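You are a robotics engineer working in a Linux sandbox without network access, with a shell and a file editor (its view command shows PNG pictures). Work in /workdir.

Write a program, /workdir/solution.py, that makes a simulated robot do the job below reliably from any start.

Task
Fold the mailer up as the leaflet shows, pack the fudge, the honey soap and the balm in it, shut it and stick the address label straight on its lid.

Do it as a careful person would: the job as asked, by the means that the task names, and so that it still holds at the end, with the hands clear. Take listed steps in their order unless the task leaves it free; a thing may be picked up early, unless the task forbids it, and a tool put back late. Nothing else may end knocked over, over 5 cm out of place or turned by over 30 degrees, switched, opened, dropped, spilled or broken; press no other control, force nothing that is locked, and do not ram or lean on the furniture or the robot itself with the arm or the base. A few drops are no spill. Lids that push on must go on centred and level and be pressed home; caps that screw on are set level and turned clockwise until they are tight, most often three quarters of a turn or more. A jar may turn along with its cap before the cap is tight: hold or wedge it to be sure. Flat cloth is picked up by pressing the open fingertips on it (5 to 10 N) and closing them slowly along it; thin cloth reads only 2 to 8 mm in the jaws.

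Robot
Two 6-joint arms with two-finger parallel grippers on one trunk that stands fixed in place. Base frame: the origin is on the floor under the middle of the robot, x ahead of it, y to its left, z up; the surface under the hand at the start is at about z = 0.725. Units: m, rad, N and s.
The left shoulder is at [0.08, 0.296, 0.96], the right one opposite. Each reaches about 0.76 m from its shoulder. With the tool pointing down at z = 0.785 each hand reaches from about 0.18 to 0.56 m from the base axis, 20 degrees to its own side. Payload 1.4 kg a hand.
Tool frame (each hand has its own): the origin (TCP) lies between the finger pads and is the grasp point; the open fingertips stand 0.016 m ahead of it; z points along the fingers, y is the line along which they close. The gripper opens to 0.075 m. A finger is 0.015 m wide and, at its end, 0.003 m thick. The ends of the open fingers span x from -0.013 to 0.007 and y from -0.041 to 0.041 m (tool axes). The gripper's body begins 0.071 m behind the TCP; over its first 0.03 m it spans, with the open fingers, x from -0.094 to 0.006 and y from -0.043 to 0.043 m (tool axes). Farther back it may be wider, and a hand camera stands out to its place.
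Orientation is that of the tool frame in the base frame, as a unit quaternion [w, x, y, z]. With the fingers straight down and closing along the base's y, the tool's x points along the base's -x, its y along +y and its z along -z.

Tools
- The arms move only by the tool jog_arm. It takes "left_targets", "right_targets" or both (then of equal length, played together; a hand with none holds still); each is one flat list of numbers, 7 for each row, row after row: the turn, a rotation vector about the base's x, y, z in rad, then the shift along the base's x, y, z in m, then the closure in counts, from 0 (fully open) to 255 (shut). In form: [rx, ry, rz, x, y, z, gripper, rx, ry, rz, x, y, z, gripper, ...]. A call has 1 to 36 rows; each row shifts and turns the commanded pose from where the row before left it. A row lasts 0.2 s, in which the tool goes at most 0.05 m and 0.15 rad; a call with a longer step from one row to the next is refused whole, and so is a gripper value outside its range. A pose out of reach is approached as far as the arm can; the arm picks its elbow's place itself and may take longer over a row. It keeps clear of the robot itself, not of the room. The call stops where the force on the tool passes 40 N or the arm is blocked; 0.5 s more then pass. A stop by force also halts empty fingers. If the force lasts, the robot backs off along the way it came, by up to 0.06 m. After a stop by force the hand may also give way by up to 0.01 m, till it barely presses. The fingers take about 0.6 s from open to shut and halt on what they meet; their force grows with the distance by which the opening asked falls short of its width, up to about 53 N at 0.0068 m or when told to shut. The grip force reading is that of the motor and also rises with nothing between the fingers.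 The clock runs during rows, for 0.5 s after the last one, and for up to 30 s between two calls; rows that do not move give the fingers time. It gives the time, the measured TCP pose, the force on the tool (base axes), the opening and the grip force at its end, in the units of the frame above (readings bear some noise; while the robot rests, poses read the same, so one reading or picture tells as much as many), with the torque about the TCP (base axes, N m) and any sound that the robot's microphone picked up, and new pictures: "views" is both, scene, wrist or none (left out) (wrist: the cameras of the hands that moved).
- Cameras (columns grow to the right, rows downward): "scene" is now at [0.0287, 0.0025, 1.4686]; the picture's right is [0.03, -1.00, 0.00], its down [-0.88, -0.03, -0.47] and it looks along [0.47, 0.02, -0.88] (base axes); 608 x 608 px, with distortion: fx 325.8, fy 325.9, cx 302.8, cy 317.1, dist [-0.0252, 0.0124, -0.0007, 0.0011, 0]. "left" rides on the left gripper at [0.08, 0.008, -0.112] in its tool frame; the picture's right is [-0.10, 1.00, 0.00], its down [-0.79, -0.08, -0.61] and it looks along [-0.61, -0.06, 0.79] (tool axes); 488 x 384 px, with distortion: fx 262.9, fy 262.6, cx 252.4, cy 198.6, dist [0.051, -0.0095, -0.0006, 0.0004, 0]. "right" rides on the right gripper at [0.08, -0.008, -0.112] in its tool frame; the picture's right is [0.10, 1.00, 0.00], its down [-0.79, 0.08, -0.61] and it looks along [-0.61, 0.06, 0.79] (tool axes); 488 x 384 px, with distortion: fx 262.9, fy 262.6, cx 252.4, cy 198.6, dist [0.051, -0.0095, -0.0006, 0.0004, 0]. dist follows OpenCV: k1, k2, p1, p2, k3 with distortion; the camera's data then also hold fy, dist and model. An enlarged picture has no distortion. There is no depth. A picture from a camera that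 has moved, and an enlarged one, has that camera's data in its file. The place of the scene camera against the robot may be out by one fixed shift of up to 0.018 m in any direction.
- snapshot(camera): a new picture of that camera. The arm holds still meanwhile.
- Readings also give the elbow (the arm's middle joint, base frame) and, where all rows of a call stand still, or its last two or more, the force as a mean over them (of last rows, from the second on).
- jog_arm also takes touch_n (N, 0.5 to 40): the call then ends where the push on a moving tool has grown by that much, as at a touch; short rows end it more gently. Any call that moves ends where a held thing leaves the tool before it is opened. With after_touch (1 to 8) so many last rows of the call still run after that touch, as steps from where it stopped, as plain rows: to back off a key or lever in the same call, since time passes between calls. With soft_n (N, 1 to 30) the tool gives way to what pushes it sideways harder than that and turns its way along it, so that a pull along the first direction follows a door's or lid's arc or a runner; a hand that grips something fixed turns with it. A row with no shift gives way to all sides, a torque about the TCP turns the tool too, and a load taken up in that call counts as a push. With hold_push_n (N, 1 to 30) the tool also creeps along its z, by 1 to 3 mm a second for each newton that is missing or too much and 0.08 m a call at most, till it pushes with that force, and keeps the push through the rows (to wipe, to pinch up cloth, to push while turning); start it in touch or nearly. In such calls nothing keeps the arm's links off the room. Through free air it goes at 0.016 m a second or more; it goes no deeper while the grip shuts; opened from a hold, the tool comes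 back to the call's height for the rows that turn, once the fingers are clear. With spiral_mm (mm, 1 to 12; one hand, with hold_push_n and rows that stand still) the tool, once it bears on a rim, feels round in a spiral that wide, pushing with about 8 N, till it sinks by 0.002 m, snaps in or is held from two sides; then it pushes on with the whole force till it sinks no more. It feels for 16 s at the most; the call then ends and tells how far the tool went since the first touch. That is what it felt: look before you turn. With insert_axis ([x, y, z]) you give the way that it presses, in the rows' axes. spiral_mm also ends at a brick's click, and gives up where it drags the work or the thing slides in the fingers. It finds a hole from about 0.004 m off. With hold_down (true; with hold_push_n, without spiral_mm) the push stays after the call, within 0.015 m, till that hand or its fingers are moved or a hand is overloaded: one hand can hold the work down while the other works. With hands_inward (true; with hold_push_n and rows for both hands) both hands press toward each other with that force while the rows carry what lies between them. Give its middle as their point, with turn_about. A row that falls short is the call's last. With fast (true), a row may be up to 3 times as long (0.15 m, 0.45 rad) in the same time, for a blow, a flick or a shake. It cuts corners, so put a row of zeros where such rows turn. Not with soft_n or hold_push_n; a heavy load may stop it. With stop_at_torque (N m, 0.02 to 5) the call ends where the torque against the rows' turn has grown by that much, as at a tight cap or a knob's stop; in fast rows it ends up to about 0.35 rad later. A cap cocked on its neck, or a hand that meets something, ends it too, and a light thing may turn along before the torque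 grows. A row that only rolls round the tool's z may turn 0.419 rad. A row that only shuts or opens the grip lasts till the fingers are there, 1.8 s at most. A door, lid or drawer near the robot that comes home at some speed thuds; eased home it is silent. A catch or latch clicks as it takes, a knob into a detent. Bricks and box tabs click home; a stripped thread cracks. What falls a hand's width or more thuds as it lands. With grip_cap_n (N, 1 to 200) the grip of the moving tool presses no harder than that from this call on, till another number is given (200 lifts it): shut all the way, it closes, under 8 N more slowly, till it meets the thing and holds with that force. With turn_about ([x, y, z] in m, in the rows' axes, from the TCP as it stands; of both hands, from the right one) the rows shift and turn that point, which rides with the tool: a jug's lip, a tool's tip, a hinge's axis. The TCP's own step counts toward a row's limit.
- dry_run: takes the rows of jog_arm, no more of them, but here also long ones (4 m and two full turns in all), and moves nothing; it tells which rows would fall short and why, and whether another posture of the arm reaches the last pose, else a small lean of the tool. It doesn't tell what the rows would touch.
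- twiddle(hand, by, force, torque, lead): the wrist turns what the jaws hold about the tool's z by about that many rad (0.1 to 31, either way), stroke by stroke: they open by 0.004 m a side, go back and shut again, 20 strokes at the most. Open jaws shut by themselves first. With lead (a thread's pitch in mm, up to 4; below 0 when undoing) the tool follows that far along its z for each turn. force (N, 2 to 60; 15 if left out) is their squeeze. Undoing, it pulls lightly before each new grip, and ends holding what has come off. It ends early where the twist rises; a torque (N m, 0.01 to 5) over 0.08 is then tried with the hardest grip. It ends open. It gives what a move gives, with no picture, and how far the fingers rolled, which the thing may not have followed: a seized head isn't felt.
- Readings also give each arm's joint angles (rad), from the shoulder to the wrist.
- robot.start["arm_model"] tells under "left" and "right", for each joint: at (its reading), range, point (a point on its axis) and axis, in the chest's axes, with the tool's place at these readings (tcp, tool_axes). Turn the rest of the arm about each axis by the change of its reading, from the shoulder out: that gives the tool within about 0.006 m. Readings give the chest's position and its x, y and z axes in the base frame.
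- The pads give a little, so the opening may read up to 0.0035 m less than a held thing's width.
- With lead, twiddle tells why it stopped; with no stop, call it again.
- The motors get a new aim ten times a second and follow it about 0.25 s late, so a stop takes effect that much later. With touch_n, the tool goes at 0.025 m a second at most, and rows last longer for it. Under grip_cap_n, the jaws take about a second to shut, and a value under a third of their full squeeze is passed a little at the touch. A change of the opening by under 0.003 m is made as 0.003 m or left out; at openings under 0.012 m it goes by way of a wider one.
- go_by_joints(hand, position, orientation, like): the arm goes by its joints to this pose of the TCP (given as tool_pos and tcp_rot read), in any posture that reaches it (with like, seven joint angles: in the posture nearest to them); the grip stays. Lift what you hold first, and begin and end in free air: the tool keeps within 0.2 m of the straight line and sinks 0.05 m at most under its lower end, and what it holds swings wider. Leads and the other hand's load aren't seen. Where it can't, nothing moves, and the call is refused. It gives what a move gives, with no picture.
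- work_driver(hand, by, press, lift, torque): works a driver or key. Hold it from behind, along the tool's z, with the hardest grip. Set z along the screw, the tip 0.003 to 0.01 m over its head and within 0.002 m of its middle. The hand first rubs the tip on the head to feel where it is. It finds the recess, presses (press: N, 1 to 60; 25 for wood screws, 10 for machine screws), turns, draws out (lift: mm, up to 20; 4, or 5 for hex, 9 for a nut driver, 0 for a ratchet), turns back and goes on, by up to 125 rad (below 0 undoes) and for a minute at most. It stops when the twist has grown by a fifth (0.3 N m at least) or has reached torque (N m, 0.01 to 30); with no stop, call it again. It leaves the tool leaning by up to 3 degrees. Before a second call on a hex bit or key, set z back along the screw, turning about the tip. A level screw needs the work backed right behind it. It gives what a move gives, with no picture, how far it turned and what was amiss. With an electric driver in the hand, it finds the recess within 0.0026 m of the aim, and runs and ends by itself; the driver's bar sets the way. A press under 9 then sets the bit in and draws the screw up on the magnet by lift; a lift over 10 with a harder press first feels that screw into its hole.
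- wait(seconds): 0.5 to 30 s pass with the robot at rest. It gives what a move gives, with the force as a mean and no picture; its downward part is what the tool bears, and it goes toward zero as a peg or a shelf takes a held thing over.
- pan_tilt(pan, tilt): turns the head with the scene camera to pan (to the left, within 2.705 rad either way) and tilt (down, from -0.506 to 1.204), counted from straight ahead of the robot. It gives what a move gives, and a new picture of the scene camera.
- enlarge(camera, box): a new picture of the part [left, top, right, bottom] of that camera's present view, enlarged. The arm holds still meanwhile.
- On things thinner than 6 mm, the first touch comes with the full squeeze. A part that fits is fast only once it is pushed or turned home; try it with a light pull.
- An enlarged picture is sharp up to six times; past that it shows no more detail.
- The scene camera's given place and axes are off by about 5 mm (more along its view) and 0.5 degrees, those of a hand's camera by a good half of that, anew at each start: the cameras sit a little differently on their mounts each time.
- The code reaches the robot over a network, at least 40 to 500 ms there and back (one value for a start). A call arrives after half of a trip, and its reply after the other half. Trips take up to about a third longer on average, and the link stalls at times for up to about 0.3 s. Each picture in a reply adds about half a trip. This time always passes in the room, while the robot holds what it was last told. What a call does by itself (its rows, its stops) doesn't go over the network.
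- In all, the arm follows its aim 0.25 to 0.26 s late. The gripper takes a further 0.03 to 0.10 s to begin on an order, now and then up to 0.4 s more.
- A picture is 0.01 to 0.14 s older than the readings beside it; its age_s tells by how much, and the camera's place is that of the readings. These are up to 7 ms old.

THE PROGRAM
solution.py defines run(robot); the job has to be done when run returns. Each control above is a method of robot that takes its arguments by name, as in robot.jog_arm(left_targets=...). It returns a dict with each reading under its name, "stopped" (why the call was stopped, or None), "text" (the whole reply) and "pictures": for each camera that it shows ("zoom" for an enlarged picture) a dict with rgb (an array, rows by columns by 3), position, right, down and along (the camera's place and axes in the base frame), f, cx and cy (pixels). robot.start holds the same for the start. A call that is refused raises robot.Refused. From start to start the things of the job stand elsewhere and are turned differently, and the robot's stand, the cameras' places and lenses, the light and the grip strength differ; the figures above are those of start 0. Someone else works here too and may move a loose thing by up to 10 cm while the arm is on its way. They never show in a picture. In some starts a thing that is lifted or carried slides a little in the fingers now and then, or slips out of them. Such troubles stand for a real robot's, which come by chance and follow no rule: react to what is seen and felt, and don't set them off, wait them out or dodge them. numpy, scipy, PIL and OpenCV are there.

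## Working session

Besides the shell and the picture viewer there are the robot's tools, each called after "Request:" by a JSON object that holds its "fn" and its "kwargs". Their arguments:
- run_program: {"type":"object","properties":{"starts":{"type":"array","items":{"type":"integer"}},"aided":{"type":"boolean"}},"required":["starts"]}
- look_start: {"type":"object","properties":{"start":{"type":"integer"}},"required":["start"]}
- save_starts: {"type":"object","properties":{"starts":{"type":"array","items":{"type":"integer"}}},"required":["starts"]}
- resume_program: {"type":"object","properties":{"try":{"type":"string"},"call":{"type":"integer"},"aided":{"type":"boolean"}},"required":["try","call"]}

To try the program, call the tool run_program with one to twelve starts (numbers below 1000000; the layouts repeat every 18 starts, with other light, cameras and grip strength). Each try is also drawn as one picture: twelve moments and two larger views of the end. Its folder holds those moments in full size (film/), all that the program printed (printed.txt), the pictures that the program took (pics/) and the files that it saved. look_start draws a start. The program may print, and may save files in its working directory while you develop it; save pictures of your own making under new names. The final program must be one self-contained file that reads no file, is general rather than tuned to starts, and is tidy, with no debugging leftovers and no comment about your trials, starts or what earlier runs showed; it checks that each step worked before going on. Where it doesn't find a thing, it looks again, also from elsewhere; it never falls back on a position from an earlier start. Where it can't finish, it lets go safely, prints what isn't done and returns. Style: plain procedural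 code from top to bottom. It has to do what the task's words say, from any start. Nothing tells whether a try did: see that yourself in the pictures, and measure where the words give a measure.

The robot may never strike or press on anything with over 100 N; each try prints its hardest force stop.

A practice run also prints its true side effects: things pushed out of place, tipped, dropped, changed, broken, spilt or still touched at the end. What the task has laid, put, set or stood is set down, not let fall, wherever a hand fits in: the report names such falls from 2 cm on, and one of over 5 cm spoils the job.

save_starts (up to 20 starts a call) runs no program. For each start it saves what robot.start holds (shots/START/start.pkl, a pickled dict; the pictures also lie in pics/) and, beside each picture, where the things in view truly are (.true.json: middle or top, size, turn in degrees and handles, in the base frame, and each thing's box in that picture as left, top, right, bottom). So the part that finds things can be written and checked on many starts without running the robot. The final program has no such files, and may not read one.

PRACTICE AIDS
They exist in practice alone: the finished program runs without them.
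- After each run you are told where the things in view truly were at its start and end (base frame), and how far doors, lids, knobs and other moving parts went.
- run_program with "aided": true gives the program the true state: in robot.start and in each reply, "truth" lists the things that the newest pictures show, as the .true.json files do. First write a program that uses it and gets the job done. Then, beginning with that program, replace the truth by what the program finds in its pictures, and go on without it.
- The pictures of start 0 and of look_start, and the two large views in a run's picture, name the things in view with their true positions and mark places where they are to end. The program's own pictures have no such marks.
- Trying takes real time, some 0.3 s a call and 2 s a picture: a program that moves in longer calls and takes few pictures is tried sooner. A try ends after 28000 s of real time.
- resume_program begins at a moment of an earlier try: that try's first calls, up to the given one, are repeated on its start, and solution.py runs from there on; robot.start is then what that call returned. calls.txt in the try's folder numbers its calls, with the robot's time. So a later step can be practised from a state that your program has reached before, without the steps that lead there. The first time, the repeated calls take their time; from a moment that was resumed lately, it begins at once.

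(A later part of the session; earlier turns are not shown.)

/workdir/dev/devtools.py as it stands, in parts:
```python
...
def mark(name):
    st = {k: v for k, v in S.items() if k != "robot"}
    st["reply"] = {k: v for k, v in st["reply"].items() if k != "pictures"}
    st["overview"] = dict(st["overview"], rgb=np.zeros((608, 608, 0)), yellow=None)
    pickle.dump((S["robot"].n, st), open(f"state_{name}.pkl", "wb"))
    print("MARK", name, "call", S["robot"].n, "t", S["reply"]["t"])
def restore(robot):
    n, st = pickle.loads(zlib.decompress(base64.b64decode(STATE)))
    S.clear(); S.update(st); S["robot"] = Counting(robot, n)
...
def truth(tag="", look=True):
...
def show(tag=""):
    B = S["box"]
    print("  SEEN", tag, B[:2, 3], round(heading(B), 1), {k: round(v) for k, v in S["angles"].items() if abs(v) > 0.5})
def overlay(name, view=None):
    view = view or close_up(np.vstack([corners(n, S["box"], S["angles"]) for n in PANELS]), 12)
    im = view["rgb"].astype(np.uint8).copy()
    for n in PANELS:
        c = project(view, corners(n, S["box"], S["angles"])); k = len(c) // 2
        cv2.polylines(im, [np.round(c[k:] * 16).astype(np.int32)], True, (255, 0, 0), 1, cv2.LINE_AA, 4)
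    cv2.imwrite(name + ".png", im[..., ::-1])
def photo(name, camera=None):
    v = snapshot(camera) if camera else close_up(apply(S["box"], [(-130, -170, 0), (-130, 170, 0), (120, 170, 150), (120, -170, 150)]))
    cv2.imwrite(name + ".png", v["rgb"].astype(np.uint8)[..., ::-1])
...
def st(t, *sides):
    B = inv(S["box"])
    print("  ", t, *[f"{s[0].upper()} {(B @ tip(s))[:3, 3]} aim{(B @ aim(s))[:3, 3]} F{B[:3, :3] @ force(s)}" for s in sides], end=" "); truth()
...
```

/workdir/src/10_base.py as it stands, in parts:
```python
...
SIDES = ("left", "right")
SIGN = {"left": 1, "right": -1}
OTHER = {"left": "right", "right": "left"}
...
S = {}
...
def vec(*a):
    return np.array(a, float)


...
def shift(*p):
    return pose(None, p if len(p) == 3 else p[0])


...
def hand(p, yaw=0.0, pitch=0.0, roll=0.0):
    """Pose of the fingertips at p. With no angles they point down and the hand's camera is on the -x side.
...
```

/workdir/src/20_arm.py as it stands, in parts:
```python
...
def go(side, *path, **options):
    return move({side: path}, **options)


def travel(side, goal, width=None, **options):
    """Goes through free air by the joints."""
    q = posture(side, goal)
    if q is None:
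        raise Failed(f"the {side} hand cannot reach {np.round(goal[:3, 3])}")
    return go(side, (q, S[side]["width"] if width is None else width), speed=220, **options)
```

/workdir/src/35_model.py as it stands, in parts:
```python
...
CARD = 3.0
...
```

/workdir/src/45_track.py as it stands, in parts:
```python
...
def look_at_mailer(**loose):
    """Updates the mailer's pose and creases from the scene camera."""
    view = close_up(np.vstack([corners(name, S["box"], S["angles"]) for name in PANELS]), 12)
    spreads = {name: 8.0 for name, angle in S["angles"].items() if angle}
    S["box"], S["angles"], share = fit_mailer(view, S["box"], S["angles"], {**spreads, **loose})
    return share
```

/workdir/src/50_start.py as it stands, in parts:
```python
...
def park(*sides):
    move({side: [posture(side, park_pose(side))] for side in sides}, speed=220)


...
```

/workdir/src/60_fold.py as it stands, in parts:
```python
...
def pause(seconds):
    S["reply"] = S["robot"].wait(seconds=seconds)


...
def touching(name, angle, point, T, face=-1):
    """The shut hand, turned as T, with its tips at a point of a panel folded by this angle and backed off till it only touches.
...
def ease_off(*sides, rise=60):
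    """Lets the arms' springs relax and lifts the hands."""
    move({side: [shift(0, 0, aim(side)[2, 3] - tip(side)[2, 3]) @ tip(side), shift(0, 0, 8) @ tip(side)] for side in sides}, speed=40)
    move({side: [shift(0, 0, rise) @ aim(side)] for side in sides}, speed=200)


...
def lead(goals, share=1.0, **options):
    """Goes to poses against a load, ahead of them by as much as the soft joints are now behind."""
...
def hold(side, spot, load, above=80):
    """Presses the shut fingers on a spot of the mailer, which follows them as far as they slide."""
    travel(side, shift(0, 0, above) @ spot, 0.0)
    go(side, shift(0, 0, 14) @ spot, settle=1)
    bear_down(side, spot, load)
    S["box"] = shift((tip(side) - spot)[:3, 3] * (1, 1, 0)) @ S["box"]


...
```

```bash
cd /workdir && cat src/35_model.py src/45_track.py src/50_start.py
```

```text
# ---------------------------------------------------------------- the mailer's panels and creases

CARD = 3.0
HALF_PANELS = {  # parent, crease's axis, a point on it, outline of the left half or left panel on the flat blank
    "floor": (None, Y, (0, 0), [(-56.5, 0), (-56.5, 93.4), (56.5, 93.4), (56.5, 0)]),
    "front": ("floor", Y, (-56.5, 0), [(-108.2, 0), (-111.3, 7.4), (-118.7, 10.5), (-118.7, 90.3), (-56.5, 90.3), (-56.5, 0)]),
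    "back": ("floor", -Y, (56.5, 0), [(56.5, 0), (56.5, 90.3), (119.06, 90.3), (119.06, 0)]),
    "lid": ("back", -Y, (119.06, 0), [(119.06, 0), (119.06, 83.6), (228.6, 83.6), (228.6, 0)]),
    "tuck": ("lid", -Y, (228.6, 0), [(228.6, 0), (228.6, 77.6), (266, 77.6), (275, 75.2), (282.8, 68), (286, 60), (286, 0)]),
    "front ear": ("front", X, (0, 89.85), [(-116.9, 89.85), (-115, 117.8), (-101.8, 142.3), (-63.6, 142.3), (-59.8, 138.6), (-59.8, 89.85)]),
    "back ear": ("back", X, (0, 89.85), [(59.8, 89.85), (59.8, 138.6), (63.6, 142.3), (101.8, 142.3), (115, 117.8), (116.9, 89.85)]),
    "wing": ("lid", X, (0, 82.1), [(122, 82.1), (126.6, 99.2), (133.8, 109.6), (143.9, 119), (156, 127.8), (169.2, 136.3),
                                   (203.8, 136.3), (223.2, 82.1)]),
    "outer": ("floor", X, (0, 93.4), [(-57.9, 93.4), (-57.9, 156.3), (57.9, 156.3), (57.9, 93.4)]),
    "top": ("outer", X, (0, 156.3), [(-53.8, 156.3), (-53.8, 163.1), (53.8, 163.1), (53.8, 156.3)]),
    "inner": ("top", X, (0, 163.1), [(-53.6, 163.1), (-50.9, 224), (50.9, 224), (53.6, 163.1)]),
}


def build_panels():
    panels = {}
    for name, (parent, axis, (u, v), half) in HALF_PANELS.items():
        half = np.array(half, float)
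        if v == 0:
            panels[name] = (parent, axis, vec(u, 0, CARD / 2), np.vstack([half, half[-2:0:-1] * [1, -1]]))
        for side in SIDES if v else ():
            above = parent if parent in panels else f"{side} {parent}"
            panels[f"{side} {name}"] = (above, SIGN[side] * axis, vec(0, SIGN[side] * v, CARD / 2), (half * [1, SIGN[side]])[::SIGN[side]])
    return panels


PANELS = build_panels()


def panel_pose(name, angles):
    """Carries points of a panel from the flat blank to their place in the mailer's frame."""
    parent, axis, point, _ = PANELS[name]
    return np.eye(4) if parent is None else panel_pose(parent, angles) @ turn(axis, angles.get(name, 0.0), point)


# ---------------------------------------------------------------- following the mailer as it is folded

def rim_samples(outline, spacing=5.0):
    """Points along a panel's outline on both faces, with the outline's direction at each."""
    points, tangents = [], []
    for a, b in zip(outline, np.roll(outline, -1, 0)):
        count = int(np.linalg.norm(b - a) / spacing)
        for k in range(count):
            points += [(*(a + (b - a) * (k + 0.5) / count), w) for w in (0.0, CARD)]
            tangents += [(*unit(b - a), 0.0)] * 2
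    return np.array(points), np.array(tangents)


RIMS = {name: rim_samples(panel[3]) for name, panel in PANELS.items()}


def corners(name, box, angles):
    outline = PANELS[name][3]
    return apply(box @ panel_pose(name, angles), [(*p, w) for w in (0.0, CARD) for p in outline])


def silhouette(view, box, angles):
    mask = np.zeros(view["yellow"].shape, np.uint8)
    for name in PANELS:
        hull = cv2.convexHull(np.clip(project(view, corners(name, box, angles)), -4000, 4000).astype(np.float32))
        cv2.fillConvexPoly(mask, np.round(hull * 16).astype(np.int32), 1, shift=4)
    return mask


def placed_rims(box, angles):
    poses = {name: box @ panel_pose(name, angles) for name in PANELS}
    points = np.vstack([apply(poses[name], RIMS[name][0]) for name in PANELS])
    tangents = np.vstack([RIMS[name][1] @ poses[name][:3, :3].T for name in PANELS])
    middles = np.vstack([[apply(poses[name], RIMS[name][0].mean(0))] * len(RIMS[name][0]) for name in PANELS])
    return points, tangents, unit(points - middles)


def fit_mailer(view, box, angles, loose, reaches=(30, 20, 12, 8, 5, 3, 3)):
    """The pose, and the crease angles named in loose (with their spreads), that match the card's silhouette.

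    Also gives the share of the silhouette that was found where it should be.
    """
    names = list(loose)
    spread = np.r_[20, 20, 8, [loose[name] for name in names]]

    def state(x):
        return box @ shift(x[0], x[1], 0) @ turn(Z, x[2]), {**angles, **{n: angles.get(n, 0.0) + d for n, d in zip(names, x[3:])}}

    x = np.zeros(len(spread))
    for reach in reaches:
        points, tangents, outward = placed_rims(*state(x))
        spots, across, found = find_edges(view, points, outward, tangents, reach)
        model = project(view, points)
        rim = (sample(silhouette(view, *state(x)), model + 2.0 * across, 0) == 0) & (sample(unhidden(view), model, 0) == 1)
        found &= rim

        def miss(x):
            return ((project(view, placed_rims(*state(x))[0][found]) - spots[found]) * across[found]).sum(1)

        for _ in range(2):
            scale = max(0.7, (reach - 2) / 4)
            weight = 0.4 / scale / np.sqrt(1 + (miss(x) / scale) ** 2)
            x, _ = gauss_newton(lambda x: np.r_[weight * miss(x), x / spread], x, np.full(len(x), 0.01), 1)
    return (*state(x), (np.abs(miss(x)) < 1.5).sum() / max(1, rim.sum()))


def look_at_mailer(**loose):
    """Updates the mailer's pose and creases from the scene camera."""
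    view = close_up(np.vstack([corners(name, S["box"], S["angles"]) for name in PANELS]), 12)
    spreads = {name: 8.0 for name, angle in S["angles"].items() if angle}
    S["box"], S["angles"], share = fit_mailer(view, S["box"], S["angles"], {**spreads, **loose})
    return share


def park_pose(side):
    return hand((300, SIGN[side] * 480, 980), yaw=SIGN[side] * 20)


def park(*sides):
    move({side: [posture(side, park_pose(side))] for side in sides}, speed=220)


def begin(robot):
    S.clear()
    S.update(robot=robot, reply=robot.start, scene=np.eye(4))
    for side in SIDES:
        S[side] = read_arm(robot.start, side)
    move({side: [(park_pose(side), 0.0)] for side in SIDES}, speed=220)
    S["overview"] = snapshot("scene")
    blank = search_blank(S["overview"])
    if blank is None:
        raise Failed("the flat mailer was not found")
    view = close_up(apply(blank, edge_points(RIM)[0]), 15)
    T, H = locate_camera(view, blank, (20, 12, 8, 5, 3, 3))
    S["scene"] = T @ inv(view["pose"])
    S["overview"]["pose"] = T
    S["box"], S["angles"] = blank, {}


def calibration_poses(side):
    arm, sign = S[side], SIGN[side]
    wanted = [(0, 0, 0), (-60, 0, 0), (-110, 0, 0), (-90, 0, 35), (-40, -30, 0), (0, 0, -45), (0, 30, 0),
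              (0, 0, 40), (50, 0, -35), (70, 0, 0), (40, -25, 0), (0, 15, -20)]
    poses, q = [], arm["aim"]
    for yaw, pitch, roll in wanted:
        for far in (260, 300, 220, 340):
            T = hand((0, 0, 0), sign * yaw, pitch, sign * roll)
            eye = T @ arm["eye"]
            look = eye[:3, :3] @ unit((0, -0.25, 1))
            T = shift(apply(S["box"], (20, sign * 30, 0)) - far * look - eye[:3, 3]) @ T
            if T[2, 3] > TABLE + 100 and solve(arm, T, arm["at"])[1] < 0.1:
                poses.append(T)
                break
    return poses


def calibrate(side):
    arm = S[side]
    for T in calibration_poses(side):
        reply = go(side, T, speed=220, settle=1, views="wrist")
        view = view_of(reply["pictures"][side], side)
        found = locate_camera(view, S["box"])
        if found:
            arm["views"].append((view["joints"], *found))
            sizes = fit_arm(side)
    print(side, len(arm["views"]), np.round(sizes, 1), np.round(np.degrees(arm["error"][:9]), 2), np.round(arm["error"][9:12], 1), np.round(arm["error"][15:], 1))
    park(side)
```

```bash
cd /workdir && cat src/60_fold.py dev/devtools.py dev/build.py dev/x8.py
```

```text
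# ---------------------------------------------------------------- ways of handling card

def rest_angle(greatest):
    """Where a crease comes back to after it has been held at this angle."""
    return 0.626 * greatest - 4.0


def finger_at(T, finger, width):
    """The hand's pose that brings the inner tip of one finger (+1 on the tool's y side, else -1) to T."""
    return T @ shift(0, -finger * width / 2, 0)


def pause(seconds):
    S["reply"] = S["robot"].wait(seconds=seconds)


def steer(side, goal, axes=(1, 1, 1), rounds=2, most=25.0, **options):
    """Leads the soft arm on until its fingertips are truly at the goal along these axes."""
    for _ in range(rounds):
        miss = (goal[:3, 3] - tip(side)[:3, 3]) * axes
        if np.linalg.norm(miss) < 0.7:
            break
        go(side, shift(miss * min(1, most / np.linalg.norm(miss))) @ aim(side), speed=50, **options)


def on(name, angle, point):
    """Where a point given on the flat blank lies in the mailer's frame, when its panel is folded by this angle."""
    return apply(panel_pose(name, {**S["angles"], name: angle}), point)


FINGERS = np.array([(x, y * np.interp(h, (0, 15, 28, 42, 58), (3, 5, 8, 13, 19)), -h) for h in range(0, 60, 2) for y in (-1, 1)
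                    for x in np.linspace(7, -4 - 0.97 * h, 8)])


def touching(name, angle, point, T, face=-1):
    """The shut hand, turned as T, with its tips at a point of a panel folded by this angle and backed off till it only touches.

    The point is given on the flat blank; face is -1 for the panel's outside and +1 for its inside.
    """
    panel = S["box"] @ panel_pose(name, {**S["angles"], name: angle})
    T = pose(T, apply(panel, (*point, CARD / 2)))
    p = apply(inv(panel) @ T, FINGERS)
    outline = PANELS[name][3].astype(np.float32)
    over = np.array([cv2.pointPolygonTest(outline, (float(u), float(v)), False) >= 0 for u, v, _ in p])
    return shift(panel[:3, 2] * face * (CARD / 2 - np.min(face * (p[over, 2] - CARD / 2)))) @ T


def from_side(side, p, behind, above, spin=0.0):
    """The hand reaching in to p from its own side, its wrist swung by these angles towards the lid and upwards."""
    sign = SIGN[side]
    return S["box"] @ hand(p, -sign * behind, 0, -sign * (90 - above)) @ turn(Z, sign * spin)


def bear_down(side, spot, load):
    """From just above a spot, sets the fingertips on it and presses straight down with about this force."""
    lead({side: shift(0, 0, 7) @ spot}, speed=40, settle=1)
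    sag, free = S[side]["aim"] - joints(side), force(side)[2]
    go(side, loaded(side, spot, -0.5 * load * Z, sag), speed=40, settle=1)
    spot = shift(0, 0, tip(side)[2, 3] - spot[2, 3]) @ spot
    asked = 0.8 * load
    for _ in range(3):
        go(side, loaded(side, spot, -asked * Z, sag), speed=40, settle=2)
        missing = load - (force(side)[2] - free)
        print("     bear", asked, force(side), (tip(side) - spot)[:3, 3])
        if abs(missing) < 2 + 0.1 * load:
            break
        asked += np.clip(missing, -8, 8)


def ease_off(*sides, rise=60):
    """Lets the arms' springs relax and lifts the hands."""
    move({side: [shift(0, 0, aim(side)[2, 3] - tip(side)[2, 3]) @ tip(side), shift(0, 0, 8) @ tip(side)] for side in sides}, speed=40)
    move({side: [shift(0, 0, rise) @ aim(side)] for side in sides}, speed=200)


def drag(goal, spots):
    """Slides the mailer over the table under the fingertips of both hands."""
    move({side: [(posture(side, S["box"] @ shift(0, 0, 90) @ spots[side]), 0.0)] for side in SIDES}, speed=220)
    move({side: [S["box"] @ shift(0, 0, 5) @ spots[side]] for side in SIDES}, speed=150, settle=1)
    for side in SIDES:
        bear_down(side, S["box"] @ spots[side], 9)
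    carry = goal @ inv(S["box"])
    ends = {side: carry @ tip(side) for side in SIDES}
    move({side: [shift(ends[side][:3, 3] - tip(side)[:3, 3]) @ aim(side)] for side in SIDES}, speed=60, settle=1)
    for _ in range(2):
        move({side: [shift((ends[side][:3, 3] - tip(side)[:3, 3]) * (1, 1, 0)) @ aim(side)] for side in SIDES}, speed=60, settle=1)
    ease_off(*SIDES)
    S["box"] = blend(S["box"], goal, 0.85)


def lead(goals, share=1.0, **options):
    """Goes to poses against a load, ahead of them by as much as the soft joints are now behind."""
    paths = {}
    for side, T in goals.items():
        q, short = solve(S[side], T, joints(side))
        if short > 8:
            raise Failed(f"the {side} hand cannot reach {np.round(T[:3, 3])}")
        paths[side] = [q + share * (S[side]["aim"] - joints(side))]
    return move(paths, **{"speed": 80, **options})


def hold(side, spot, load, above=80):
    """Presses the shut fingers on a spot of the mailer, which follows them as far as they slide."""
    travel(side, shift(0, 0, above) @ spot, 0.0)
    go(side, shift(0, 0, 14) @ spot, settle=1)
    bear_down(side, spot, load)
    S["box"] = shift((tip(side) - spot)[:3, 3] * (1, 1, 0)) @ S["box"]


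def loaded(side, T, push, sag):
    """Joint aims that make the soft arm rest at T while it pushes with this force (N). sag is its lag in free air."""
    q, short = solve(S[side], T, joints(side))
    if short > 8:
        raise Failed(f"the {side} hand cannot reach {np.round(T[:3, 3])}")
    now, points, axes = chain(S[side], q)
    return q + sag + np.cross(axes, (now[:3, 3] - points) / 1e3) @ push / STIFFNESS


def lift_edge(side, edge, yaw, pitch, sign, length, angle):
    """Raises a flat panel by pushing on its edge and lifting, till its crease keeps a bend. Tells whether the edge stayed on.

    The fingers lean outwards and push to the hand's left (sign +1) or right (-1).
    """
    inward = sign * vec(-np.sin(np.radians(yaw)), np.cos(np.radians(yaw)), 0)
    push = S["box"][:3, :3] @ inward

    def at(depth, height):
        return S["box"] @ hand(vec(*edge, height) + depth * inward, yaw, pitch, sign * 15)

    def place():
        p = (inv(S["box"]) @ tip(side))[:3, 3] - (*edge, 0)
        return p @ inward, p[2]

    go(side, at(-8, 14), settle=1)
    lead({side: at(-8, 7)}, speed=40, settle=1)
    sag = S[side]["aim"] - joints(side); st("above", side)
    go(side, loaded(side, at(-8, 1), -3 * Z, sag), speed=30, settle=1); st("down", side)
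    ground = place()[1]
    for ahead, down in ((4, 7), (9, 12), (9, 8), (9, 4), (9, 0), (9, -3)):
        go(side, loaded(side, at(-1, ground), ahead * push - down * Z, sag), speed=30, settle=1); st((ahead, down), side)
    wz("a0", side)
    depth = place()[0]
    for a in np.radians((4, 8, 12, 18, 24, 30, 36)):
        go(side, loaded(side, at(depth + length * (1 - np.cos(a)), ground + length * np.sin(a)), 9 * push + 3 * Z, sag), speed=30); st(round(np.degrees(a)), side)
    held = np.linalg.norm((aim(side) - tip(side))[:2, 3]) > 10
    if held:
        pause(2.5)
    go(side, at(-14, length * np.sin(a)), speed=60)
    return held


# ---------------------------------------------------------------- DEV ONLY
import pickle, base64, zlib
np.set_printoptions(precision=1, suppress=True, linewidth=220)
class Counting:
    def __init__(self, robot, n): self.r, self.n, self.start, self.Refused, self.truth = robot, n, robot.start, robot.Refused, {}
    def __getattr__(self, name):
        def f(**kw):
            self.n += 1
            out = getattr(self.r, name)(**kw)
            if out.get("truth"): self.truth.update({t["name"]: t for t in out["truth"]}); self.fresh = {t["name"]: t for t in out["truth"]}
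            if out.get("stopped"): print("   [stop]", self.n, str(out["stopped"])[:150])
            for k, v in out.items():
                if "out of reach" in k: print("   [SHORT]", self.n, k[:5], v[:150])
            if name == "jog_arm":
                for k, v in out.items():
                    if "sound" in k or "heard" in k or "micro" in k: print("   [sound]", self.n, k, v)
            return out
        return f
def mark(name):
    st = {k: v for k, v in S.items() if k != "robot"}
    st["reply"] = {k: v for k, v in st["reply"].items() if k != "pictures"}
    st["overview"] = dict(st["overview"], rgb=np.zeros((608, 608, 0)), yellow=None)
    pickle.dump((S["robot"].n, st), open(f"state_{name}.pkl", "wb"))
    print("MARK", name, "call", S["robot"].n, "t", S["reply"]["t"])
def restore(robot):
    n, st = pickle.loads(zlib.decompress(base64.b64decode(STATE)))
    S.clear(); S.update(st); S["robot"] = Counting(robot, n)
SHORT = {"front wall": "F", "back wall": "B", "lid": "L", "tuck flap": "T", "front ear": "fe", "back ear": "be", "outer wall": "o", "wall top": "t", "inner wall": "i", "lid wing": "w"}
def truth(tag="", look=True):
    if look:
        close_up(apply(S["box"], [(-130, -200, 0), (-130, 200, 0), (200, 200, 150), (200, -200, 150)]))
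    out = []
    for n, t in sorted(getattr(S["robot"], "fresh", {}).items()):
        if "now" in t:
            n = n[7:]; pre = ""
            for sd in SIDES:
                if n.startswith(sd): pre = sd[0].upper(); n = n[len(sd) + 1:]
            if abs(t["now"]) > 0.6: out.append(f"{pre}{SHORT.get(n, n)}={t['now']:.0f}")
        elif n == "mailer": out.insert(0, f"box{[round(1e3 * c) for c in t['centre']]},{t['yaw']:.0f},{t['tilt']}")
    print("T", S["robot"].n, tag, " ".join(out))
def rep(side, tag=""):
    B = inv(S["box"])
    print(" ", S["robot"].n, tag, side, "tip", (B @ tip(side))[:3, 3], "aim", (B @ aim(side))[:3, 3], "F", B[:3, :3] @ force(side), "w", round(opening(side), 1))

def show(tag=""):
    B = S["box"]
    print("  SEEN", tag, B[:2, 3], round(heading(B), 1), {k: round(v) for k, v in S["angles"].items() if abs(v) > 0.5})
def overlay(name, view=None):
    view = view or close_up(np.vstack([corners(n, S["box"], S["angles"]) for n in PANELS]), 12)
    im = view["rgb"].astype(np.uint8).copy()
    for n in PANELS:
        c = project(view, corners(n, S["box"], S["angles"])); k = len(c) // 2
        cv2.polylines(im, [np.round(c[k:] * 16).astype(np.int32)], True, (255, 0, 0), 1, cv2.LINE_AA, 4)
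    cv2.imwrite(name + ".png", im[..., ::-1])
def photo(name, camera=None):
    v = snapshot(camera) if camera else close_up(apply(S["box"], [(-130, -170, 0), (-130, 170, 0), (120, 170, 150), (120, -170, 150)]))
    cv2.imwrite(name + ".png", v["rgb"].astype(np.uint8)[..., ::-1])
def side_hand(p, az, el, spin=0): return hand(p, -az, 0, -(90 - el)) @ turn(Z, spin)
def shove(name, to, yaw_to):
    snapshot("scene"); t = S["robot"].fresh[name]
    p = vec(1e3 * t["centre"][0] + 21, 1e3 * t["centre"][1] - 1.5, TABLE + 4)
    yaw = wrap(t["yaw"], 180)
    pitch = next(a for a in (0, 10, 20, 30, 40) if posture("left", hand(p + 70 * Z, yaw, a)) is not None)
    G, D = hand(p, yaw, pitch), hand((*to, TABLE + 5), yaw_to, pitch)
    travel("left", shift(0, 0, 70) @ G, OPEN); go("left", G, settle=1); go("left", 30.0, grip_cap_n=6, settle=4)
    go("left", shift(0, 0, 70) @ G, shift(0, 0, 70) @ D, D, OPEN, shift(0, 0, 70) @ D); go("left", 0.0, grip_cap_n=200)
def st(t, *sides):
    B = inv(S["box"])
    print("  ", t, *[f"{s[0].upper()} {(B @ tip(s))[:3, 3]} aim{(B @ aim(s))[:3, 3]} F{B[:3, :3] @ force(s)}" for s in sides], end=" "); truth()
def wz(name, side, box=(190, 110, 310, 200)):
    im = S["robot"].enlarge(camera=side, box=list(box))["pictures"]["zoom"]["rgb"]
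    cv2.imwrite(name + ".png", im[..., :3][..., ::-1])
def zoom(name, *pts, margin=10):
    v = close_up(apply(S["box"], pts), margin)
    cv2.imwrite(name + ".png", v["rgb"].astype(np.uint8)[..., ::-1])
#!/usr/bin/env python3
"""build.py EXPERIMENT [RUN MARK]  -> solution.py"""
import sys,glob,pickle,zlib,base64
src=''.join(open(f).read() for f in sorted(glob.glob('/workdir/src/*.py')))
if sys.argv[1]=='final': open('/workdir/solution.py','w').write(src);sys.exit()
src+=open('/workdir/dev/devtools.py').read()
if len(sys.argv)>2:
    d=glob.glob(f'/workdir/runs/{sys.argv[2]}*')[0]
    b=open(f'{d}/state_{sys.argv[3]}.pkl','rb').read()
    src+='STATE=%r\n'%base64.b64encode(zlib.compress(b));print('resume',d.split('/')[-1],'call',pickle.loads(b)[0])
src+=open(f'/workdir/dev/{sys.argv[1]}.py').read()
compile(src,'s','exec')
open('/workdir/solution.py','w').write(src)
def ear(side, wall):
    name, sign = f"{side} {wall} ear", SIGN[side]
    u = -82 if wall == "front" else 82
    way = ((-12, -25, 40), (15, -25, 40), (45, -20, 40), (70, -17, 40), (95, -15, 40), (120, -15, 40), (135, -15, 40), (148, -15, 40)) if wall == "front" else \
          ((-25, 10, 35), (10, 0, 35), (45, -10, 35), (70, -18, 35), (95, -25, 35), (120, -35, 35), (135, -38, 35), (148, -40, 35))
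    poses = [from_side(side, on(name, e, (u, sign * (89.85 + 40), -7)), az, el) for e, az, el in way]
    out = S["box"][:3, :3] @ vec(0, sign * 45, 70)
    travel(side, shift(out) @ poses[0], 0.0)
    go(side, shift(0.6 * out * (1, 1, 0.3)) @ poses[0], poses[0], speed=100, settle=1); st("at", side)
    for (e, *_), T in zip(way[1:], poses[1:]):
        lead({side: T}, settle=0); st(e, side)
    pause(4); st("held", side); photo(name.replace(" ", "_"))
    go(side, poses[5], poses[4], poses[3], shift(out) @ poses[3], speed=100); st("free", side, OTHER[side])
    S["angles"][name] = 88
def run(robot):
    restore(robot)
    s, o = "left", "right"
    hold(o, S["box"] @ hand((0, -20, CARD), 90, 22), 22); st("hold", o)
    ear(s, "front"); mark("lfe")
    ear(s, "back")
    ease_off(o); park(*SIDES)
    print(look_at_mailer()); show(); truth(); overlay("ov"); mark("lears")
```

```bash
cd /workdir && cat dev/keep_front.py dev/x6.py; cat dev/off.py dev/o3.py; cat src/40_blank.py | head -130; ls pics | head -50; ls runs | tail -5
```

```text
def rock(side, angle):
    def spot(rho):
        a, b = apply(turn(Y, rho, (57, 0, 0)) @ panel_pose("lid", S["angles"]), [(119, SIGN[side] * 20, 4.5), (229, SIGN[side] * 20, 4.5)])
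        return S["box"] @ hand(a + (b - a) * (126 - a[0]) / (b[0] - a[0]), -SIGN[side] * 45, 30)
    travel(side, shift(-30, 0, 30) @ spot(0), 0.0)
    go(side, spot(-2), settle=1); st("above", side)
    for rho in (8, 16, 22, angle):
        lead({side: spot(rho)}, speed=50, settle=1); st(rho, side)
def run(robot):
    restore(robot)
    s, o = "right", "left"
    def pusher(p, lean):
        return S["box"] @ hand((p[0], -25, p[2]), 90, 10, -lean)
    travel(s, pusher((-140, 0, 60), 15), 0.0)
    rock(o, 27)
    go(s, pusher((-135, 0, 14), 20), pusher((-106, 0, 12), 27), speed=80, settle=1)
    bear_down(s, pusher((-104, 0, 0), 27), 5); st("under", s); photo("b")
    go(o, shift(-30, 0, 70) @ aim(o), speed=60, settle=1); st("released", s)
    H = S["box"] @ hand((10, -15, CARD), -90, 22, 0)
    travel(o, shift(0, 0, 100) @ H, 0.0)
    mark("under")
    go(o, shift(0, 0, 20) @ H, settle=1); st("holder above", s, o)
    bear_down(o, H, 25); st("holder down", s, o)
    print(look_at_mailer(front=25)); show(); overlay("ov0")
    mark("held")
    def at(th):
        lean = np.interp(th, (20, 70, 150), (27, 30, 48))
        face = np.radians(lean - 8)
        p = on("front", th, (-118.7, 0, 0)) + 18 * vec(np.sin(face), 0, -np.cos(face)) - 4.5 * X if th < 70 else on("front", th, (-103.5, 0, -3))
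        return pusher((p[0], 0, max(p[2], 5)), lean)
    for th in (30, 42, 55, 72, 88, 102, 115, 127, 137, 145, 150, 152):
        lead({s: at(th)}); st(th, s)
    pause(6); st("held", s, o); photo("f")
    go(s, at(120), at(90), at(72), shift(-15, 0, 80) @ at(72), speed=80); st("free", s)
    ease_off(o); park(*SIDES)
    S["angles"].update(front=85, back=70)
    print(look_at_mailer()); show(); truth(); overlay("ov"); mark("front")
def front_wall():
    s, o = "right", "left"
    travel(s, S["box"] @ hand((-130, -40, 90), 90, 5, -15), 0.0)
    hold(o, S["box"] @ hand((15, 45, CARD), -90, 14, 0), 22)
    print("held", lift_edge(s, (-118.7, -40), 90, 5, -1, 62, 36)); st("lifted", s, o); mark("flift")
    B = S["box"]
    def at(th):
        lean = np.interp(th, (20, 70, 150), (22, 30, 48))
        face = np.radians(lean - 8)
        p = on("front", th, (-118.7, -40, 0)) + 15 * vec(np.sin(face), 0, -np.cos(face)) - 4.5 * X if th < 70 else on("front", th, (-103.5, -40, -3))
        return B @ hand((p[0], p[1], max(p[2], 5)), 90, 10, -lean)
    go(s, B @ shift(-15, 0, 0) @ inv(B) @ at(18), speed=60, settle=1); st("down", s)
    for th in (25, 40, 55, 72, 88, 102, 115, 127, 137, 145, 147):
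        lead({s: at(th)}); st(th, s)
    pause(6); st("held", s, o); photo("f")
    go(s, at(120), at(90), at(72), shift(-15, 0, 80) @ at(72), speed=80); st("free", s)
    ease_off(o); park(*SIDES)
    S["angles"].update(front=85)
    print(look_at_mailer()); show(); truth(); overlay("ov")
def run(robot):
    restore(robot)
    s, o = "left", "right"
    ease_off(o, rise=20)
    hold(o, S["box"] @ hand((-32, -5, CARD), 90, 17, -17), 22, 25)
    for th, r, az, el in [(50, 68, 12, 15), (70, 60, 12, 15), (88, 55, 10, 20), (102, 53, 10, 25), (114, 52, 10, 30), (126, 52, 8, 35), (137, 52, 6, 38), (146, 52, 4, 40), (154, 52, 4, 40), (156, 52, 4, 40)]:
        lead({s: from_side(s, on("back", th, (56.5 + r, 74, -5)), az, el)})
    pause(6); st("held", s, o); photo("b")
    go(s, *[from_side(s, on("back", th, (110, v, -5)), 10, el) for th, v, el in ((110, 74, 30), (75, 74, 17), (75, 170, 17))], speed=80); st("free", s, o)
    ease_off(o); go(s, shift(0, 0, 100) @ aim(s)); park(*SIDES)
    S["angles"].update(back=85, lid=-25)
    print(look_at_mailer(back=10, lid=20)); show(); mark("back")
    drag(shift(405, 25, TABLE), {s: hand((-5, SIGN[s] * 125, CARD), -SIGN[s] * 90, 14) for s in SIDES}); park(*SIDES)
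    print(look_at_mailer()); show(); mark("far")
    front_wall(); mark("front")
"""offline: exec this to get the source, arms of start 0 and clearance checks"""
import sys,pickle,json,glob
exec(''.join(open(f).read() for f in sorted(glob.glob('/workdir/src/*.py'))))
np.set_printoptions(precision=1, suppress=True, linewidth=220)
_st=pickle.load(open('/workdir/shots/0/start.pkl','rb'))
for _s in SIDES: S[_s]=read_arm(_st,_s)
def line(a,b,r,step=8):
    a,b=vec(*a),vec(*b);n=int(np.linalg.norm(b-a)/step)+2
    return [(*(a+(b-a)*t),r) for t in np.linspace(0,1,n)]
def hand_balls(w):
    out={}
    for nm,sg in(('fA',-1),('fB',1)):
        P=[]
        for h in list(range(1,30,4))+list(range(30,75,6)):
            t=np.interp(h,[0,15,28,42,58,68],[3,5,8,13,19,24]);xb=np.interp(h,[0,20,40,60,70],[-4,-24,-42,-62,-95])
            for y in(1,t-1): P+=line((6,sg*(w/2+y),-h),(xb+1,sg*(w/2+y),-h),1,6)
        out[nm]=np.array(P)
    hw=max(43,w/2+24);P=[]
    for y in np.linspace(-43+12,43-12,6):P+=line((-88,y,-88),(-6,y,-88),12)
    for sg in(-1,1):P+=line((-93,sg*(hw-7),-78),(-1,sg*(hw-7),-78),7)
    out['plate']=np.array(P)
    out['motor']=np.array(line((-44,0,-110),(-44,0,-185),31)+line((-82,0,-105),(-82,0,-115),15))
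    out['cam']=np.array(line((-15,0,-139),(86,0,-135),5)+[(86,0,-135,18)])
    return out
def balls(side,q,w):
    T,pts,ax=chain(S[side],q)
    out={k:np.c_[apply(T,v[:,:3]),v[:,3]] for k,v in hand_balls(w).items()}
    c=apply(T,(-44,0,-183));o=-ax[4]
    out['wrist']=np.array(line(c+30*o,c+62*o,35)+line(c+45*o,pts[3],38))
    out['fore']=np.array(line(pts[3],pts[2],40,15));out['upper']=np.array(line(pts[2],pts[1],42,15))
    return out
def poly_dist(P,poly):
    a=poly;b=np.roll(poly,-1,0);d=b-a
    t=np.clip(((P[:,None]-a)*d).sum(2)/((d*d).sum(1)+1e-9),0,1)
    dist=np.linalg.norm(P[:,None]-(a+t[...,None]*d),axis=2).min(1)
    cross=((a[:,1]>P[:,None,1])!=(b[:,1]>P[:,None,1]))&(P[:,None,0]<a[:,0]+(P[:,None,1]-a[:,1])*d[:,0]/(d[:,1]+1e-9))
    return np.where(cross.sum(1)%2==1,0,dist)
MARG={'cam':15,'plate':9,'motor':15,'fA':17,'fB':17,'wrist':0,'fore':0}
def gaps(side,T,w,box,angles,skip=(),other=None,q0=None):
    q,e=solve(S[side],T,S[side]['at'] if q0 is None else q0)
    if e>1: return {'UNREACH':-e},q
    lo,hi=S[side]['range'].T;m=np.degrees(np.minimum(q-lo,hi-q))
    G={f'j{m.argmin()+1}':m.min()}
    B=balls(side,q,w)
    P=np.vstack([v for k,v in B.items() if k not in('upper',)]);names=np.array(sum([[k]*len(v) for k,v in B.items() if k!='upper'],[]))
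    fing=(names=='fA')|(names=='fB')
    def put(tag,d):
        i=d.argmin();G[f'{names[i]}-{tag}']=d[i]
    put('table',P[:,2]-P[:,3]-TABLE+fing*15)
    put('robot',np.hypot(np.maximum(P[:,0]-151,0),np.maximum(np.abs(P[:,2]-827)-20,0))-P[:,3]-np.array([MARG[k] for k in names]))
    for nm in PANELS if angles is not None else ():
        L=apply(inv(box@panel_pose(nm,angles)),P[:,:3])
        d=np.hypot(poly_dist(L[:,:2],PANELS[nm][3]),np.maximum(np.abs(L[:,2]-1.5)-1.5,0))-P[:,3]
        put(nm,d+fing*(100 if nm in skip else 5))
    if other is not None:
        os_=OTHER[side];key=other[0].tobytes()
        if key not in _oc:
            qo,_=solve(S[os_],other[0],S[os_]['at']);O=balls(os_,qo,other[1]);_oc[key]=(np.vstack(list(O.values())),sum([[k]*len(v) for k,v in O.items()],[]))
        O,on_=_oc[key]
        D=cdist(P[:,:3],O[:,:3])-P[:,None,3]-O[None,:,3];i,j=np.unravel_index(D.argmin(),D.shape)
        G[f'{names[i]}/{on_[j]}']=D[i,j]-OM
    return G,q
_oc={};OM=15
from scipy.spatial.distance import cdist
def report(side,T,w,box,angles,skip=(),other=None,margin=15,q0=None):
    G,q=gaps(side,T,w,box,angles,skip,other,q0)
    return ', '.join(f'{k} {v:.0f}' for i,(k,v) in enumerate(sorted(G.items(),key=lambda kv:kv[1])) if v<margin or i==0),q
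exec(open('/workdir/dev/off.py').read())
OM=0
B=shift(393,22,TABLE);S['box']=B;S['angles']={}
print('known fail',report('right',B@hand((-45,-44,70),90,5,-32),OPEN,B,None,other=(B@hand((1.7,22.7,-7.8),-90,14,0),0),margin=60)[0])
print('known ok',report('right',B@hand((-52.7,-43.6,62),90,5,-32),OPEN,B,None,other=(B@hand((1.7,22.7,-7.8),-90,14,0),0),margin=60)[0])
print('known ok',report('right',B@hand((-39,-23.5,45),90,10,-40),0,B,None,other=(B@hand((7,-9.6,3.4),-90,22,0),0),margin=60)[0])
OM=10
A={'back':72,'lid':-27,'left wing':18,'front':82}
B=shift(400,30,TABLE);S['box']=B;S['angles']=A
import itertools
for hv,hy in((-25,30),):
  H=B@hand((-10,hv,3),hy,14,0);print('holder',report('right',H,0,B,A,skip=('floor',))[0])
  for wall,u in(('front',-86),('back',86)):
    name=f'left {wall} ear'
    if wall=='back': A['left front ear']=88
    for e in (-15,40,95,148):
      res=[]
      for yaw,pitch,roll in itertools.product((-110,-85,-60,-30,0),(0,15,30,45),(-45,-30,-15,0,15)):
        T=touching(name,e,(u,130),B@hand((0,0,0),yaw,pitch,roll))
        off=np.linalg.norm(apply(inv(B),T[:3,3])-on(name,e,(u,130,1.5)))
        G,q=gaps('left',T,0,B,{**A,name:e},skip=(name,),other=(H,0))
        k=min(G,key=G.get);res.append((round(min(G[k],22)-off*0.5),yaw,pitch,roll,k,round(G[k]),round(off)))
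      print(wall,e,sorted(res)[::-1][:5])


# ---------------------------------------------------------------- the flat blank, and calibration against it

RIM = [  # free edges of the left half, clockwise as seen from above
    [(-118.7, 10.5), (-118.7, 90.3)],
    [(-116.9, 90.3), (-115.0, 117.8), (-101.8, 142.3), (-63.6, 142.3), (-59.8, 138.6)],
    [(-57.9, 145), (-57.9, 157)],
    [(-53.8, 158), (-50.9, 224.0), (-42, 224.0)], [(-18, 224.0), (18, 224.0)], [(42, 224.0), (50.9, 224.0), (53.8, 158)],
    [(57.9, 157), (57.9, 145)],
    [(59.8, 138.6), (63.6, 142.3), (101.8, 142.3), (115.3, 117.8), (116.8, 95)],
    [(126.6, 99.2), (133.8, 109.6), (143.9, 119), (156, 127.8), (169.2, 136.3), (203.8, 136.3), (222.7, 83.6)],
    [(231, 77.6), (266, 77.6), (275, 75.2), (282.8, 68), (286, 60), (286, 0)],
]
SLOTS = [[(u, 84.6), (u + 24, 84.6), (u + 24, 89.4), (u, 89.4), (u, 84.6)] for u in (-42, 18)]


def edge_points(lines, spacing=3.0):
    """Points along the edges of both halves of the blank's top face, with their outward normals."""
    points, normals = [], []
    for line in lines:
        for a, b in zip(np.array(line[:-1], float), np.array(line[1:], float)):
            count = max(1, int(np.linalg.norm(b - a) / spacing))
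            du, dv = unit(b - a)
            for u, v in a + np.outer((np.arange(count) + 0.5) / count, b - a):
                points += [(u, v, CARD), (u, -v, CARD)]
                normals += [(-dv, du, 0), (-dv, -du, 0)]
    return np.array(points), np.array(normals)


def find_edges(view, points, normals, tangents, reach, camera_pose=None):
    """Looks across each model edge for the step from card to background.

    Gives the spots found, the edges' normals in the picture and which of them were found.
    """
    spots = project(view, points, camera_pose)
    along = unit(project(view, points + tangents, camera_pose) - spots + 1e-9)
    across = np.stack([-along[:, 1], along[:, 0]], 1)
    across *= np.sign(((project(view, points + normals, camera_pose) - spots) * across).sum(1))[:, None]
    s = np.arange(-reach - 2, reach + 2.01, 0.5)
    lines = spots[:, None] + across[:, None] * s[None, :, None]
    warmth = sample(view["rgb"][..., 0] - view["rgb"][..., 2], lines)
    yellow, free = sample(view["yellow"], lines), sample(unhidden(view), lines, 0)
    step, s = warmth[:, 2:-6] - warmth[:, 6:-2], s[4:-4]
    valid = step * (yellow[:, :-8] > 0.15) * (yellow[:, 8:] < 0.1) * free[:, :-8] * free[:, 8:]
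    best = (np.minimum(valid, 60) * np.exp(-0.5 * (s / reach) ** 2) if reach > 6 else valid).argmax(1)
    each, inner = np.arange(len(best)), np.clip(best, 1, len(s) - 2)
    a, b, c = (step[each, inner + k] for k in (-1, 0, 1))
    offset = s[inner] + 0.5 * np.clip(0.5 * (a - c) / np.minimum(a - 2 * b + c, -1e-3), -1, 1)
    return spots + across * offset[:, None], across, (valid[each, best] > 15) & (best == inner)


def locate_camera(view, blank, reaches=(40, 30, 20, 12, 8, 5, 3, 3)):
    """The camera's pose from the outline of the flat blank, with its weight matrix; None if it does not fit."""
    points, normals = edge_points(RIM + SLOTS)
    points, normals = apply(blank, points), normals @ blank[:3, :3].T
    tangents, T = np.cross(normals, Z), view["pose"]
    for reach in reaches:
        spots, across, found = find_edges(view, points, normals, tangents, reach, T)
        if found.sum() < 60:
            return None
        stiff = vec(55, 55, 55, 0.3, 0.3, 0.3) * reach if reach > 6 else np.full(6, 1e-3)
        for _ in range(3):
            def miss(x):
                return ((project(view, points[found], T @ twist(x)) - spots[found]) * across[found]).sum(1)
            r = miss(np.zeros(6))
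            weight = 1 / np.sqrt(1 + (r / max(0.5, (reach - 2) / 4)) ** 2)
            x, H = gauss_newton(lambda x: np.r_[weight * miss(x), stiff * x], np.zeros(6), [1e-5] * 3 + [1e-2] * 3, 1)
            T = T @ twist(x)
    return (T, H) if np.mean(np.abs(r) < 1.0) > 0.75 else None


def blank_mask(us, vs):
    half = np.array([p for line in RIM for p in line])
    outline = np.vstack([half, half[::-1] * [1, -1]])
    mask = np.zeros((len(us), len(vs)), np.float32)
    cells = np.stack([(outline[:, 1] - vs[0]) / (vs[1] - vs[0]), (outline[:, 0] - us[0]) / (us[1] - us[0])], 1)
    cv2.fillPoly(mask, [np.round(cells * 16).astype(np.int32)], 1.0, shift=4)
    return mask


def search_blank(view):
    """The flat blank's pose on the table, by trying its shape in every direction; None if it is not in sight."""
    us, vs = np.arange(-150, 316, 4.0), np.arange(-256, 257, 4.0)
    shape = 2 * blank_mask(us, vs) - 1
    card = (view["yellow"] > 0.17).astype(np.float32)
    xs = np.arange(-600, 601, 4.0)
    best = (0.0, None)
    for angle in range(-90, 91, 3):
        frame = shift(400, 0, TABLE) @ turn(Z, angle)
        score = cv2.matchTemplate(from_above(view, card, frame @ shift(0, 0, CARD), xs, xs), shape, cv2.TM_CCORR)
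        i, j = np.unravel_index(score.argmax(), score.shape)
        if score[i, j] > best[0]:
            best = (score[i, j], frame @ shift(xs[i] - us[0], xs[j] - vs[0], 0))
    return best[1] if best[0] > 0.6 * (shape > 0).sum() else None


def fit_arm(side):
    """Joint offsets, mount error and camera error that explain the hand camera's views of the blank."""
    arm = S[side]
    spread = np.r_[[0.04] * 6, [0.012] * 3, 25, 25, 6, [0.005] * 3, [2.5] * 3]
    slack = np.diag([0.002] * 3 + [0.6] * 3) ** 2
    weights = [np.linalg.inv(np.linalg.cholesky(2 * np.linalg.inv(H) + slack)) for _, _, H in arm["views"]]

    def misses(error):
        deltas = [inv(T) @ true_eye(arm, q, error) for q, T, _ in arm["views"]]
        return np.array([W @ np.r_[rotvec(D), D[:3, 3]] for W, D in zip(weights, deltas)])

    trust = np.ones((len(weights), 1))
    for _ in range(3):
        arm["error"], _ = gauss_newton(lambda e: np.r_[(trust * misses(e)).ravel(), e / spread], arm["error"], spread * 1e-3, 2)
        sizes = np.linalg.norm(misses(arm["error"]), axis=1, keepdims=True)
        trust = 1 / np.sqrt(1 + (sizes / 5) ** 2)
    return sizes.ravel()
blank.png
leaf.png
m.png
ov0.png
ov1.png
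rect.png
044_start0
045_start0
046_start0
047_start0
048_start0
```

View /workdir/start0/pics/000_scene.png

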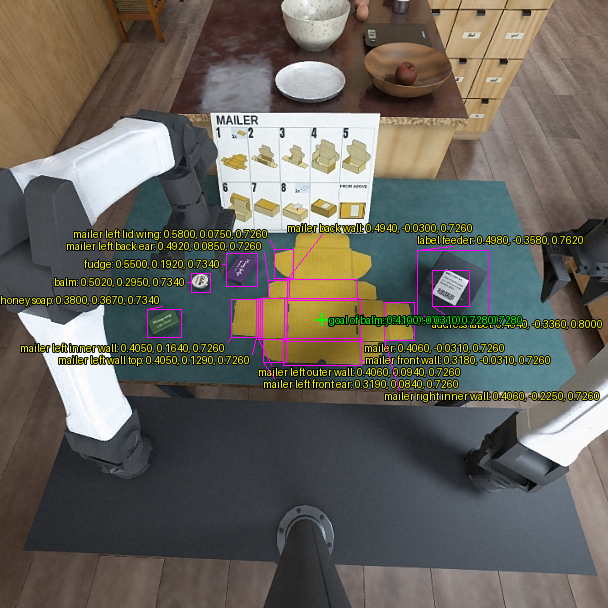

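```bash
cd /workdir && cat > dev/x8.py <<'EOF'
def ear(side, wall):
    name, sign = f"{side} {wall} ear", SIGN[side]
    u = -86 if wall == "front" else 86
    way = {"front": ((-15, -85, 30, 15), (10, -70, 40, 5), (40, -45, 45, -10), (70, -20, 40, -25), (95, 0, 30, -35), (120, 0, 22, -42), (135, 0, 18, -45), (150, 0, 15, -45)),
           "back": ((-25, -10, 20, -45), (10, -20, 35, -35), (40, -30, 45, -30), (70, -30, 45, -30), (95, -30, 45, -30), (120, -30, 45, -30), (135, -30, 45, -30), (150, -30, 45, -30))}[wall]
    poses = [touching(name, e, (u, sign * 130), S["box"] @ hand((0, 0, 0), sign * y, p, sign * r)) for e, y, p, r in way]
    up = shift(0, 0, 70)
    out = shift(S["box"][:3, :3] @ vec(0, sign * 30, 0))
    travel(side, up @ out @ poses[0], 0.0); st("over", side)
    go(side, out @ poses[0], poses[0], speed=100, settle=1); st("at", side)
    for (e, *_), T in zip(way[1:], poses[1:]):
        lead({side: T}, settle=0); st(e, side)
    pause(4); st("held", side); photo(name.replace(" ", "_"))
    go(side, poses[5], poses[4], poses[3], up @ poses[3], speed=100); st("free", side, OTHER[side])
    S["angles"][name] = 88
def run(robot):
    restore(robot)
    s, o = "left", "right"
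    hold(o, S["box"] @ hand((-10, -25, CARD), 30, 14), 20); st("hold", o)
    print(look_at_mailer()); show()
    ear(s, "front"); mark("lfe")
    print(look_at_mailer()); show()
    ear(s, "back")
    ease_off(o); park(*SIDES)
    print(look_at_mailer()); show(); truth(); overlay("ov"); mark("lears")
EOF
python3 dev/build.py x8 046 front
```

```text
resume 046_start0 call 252
```

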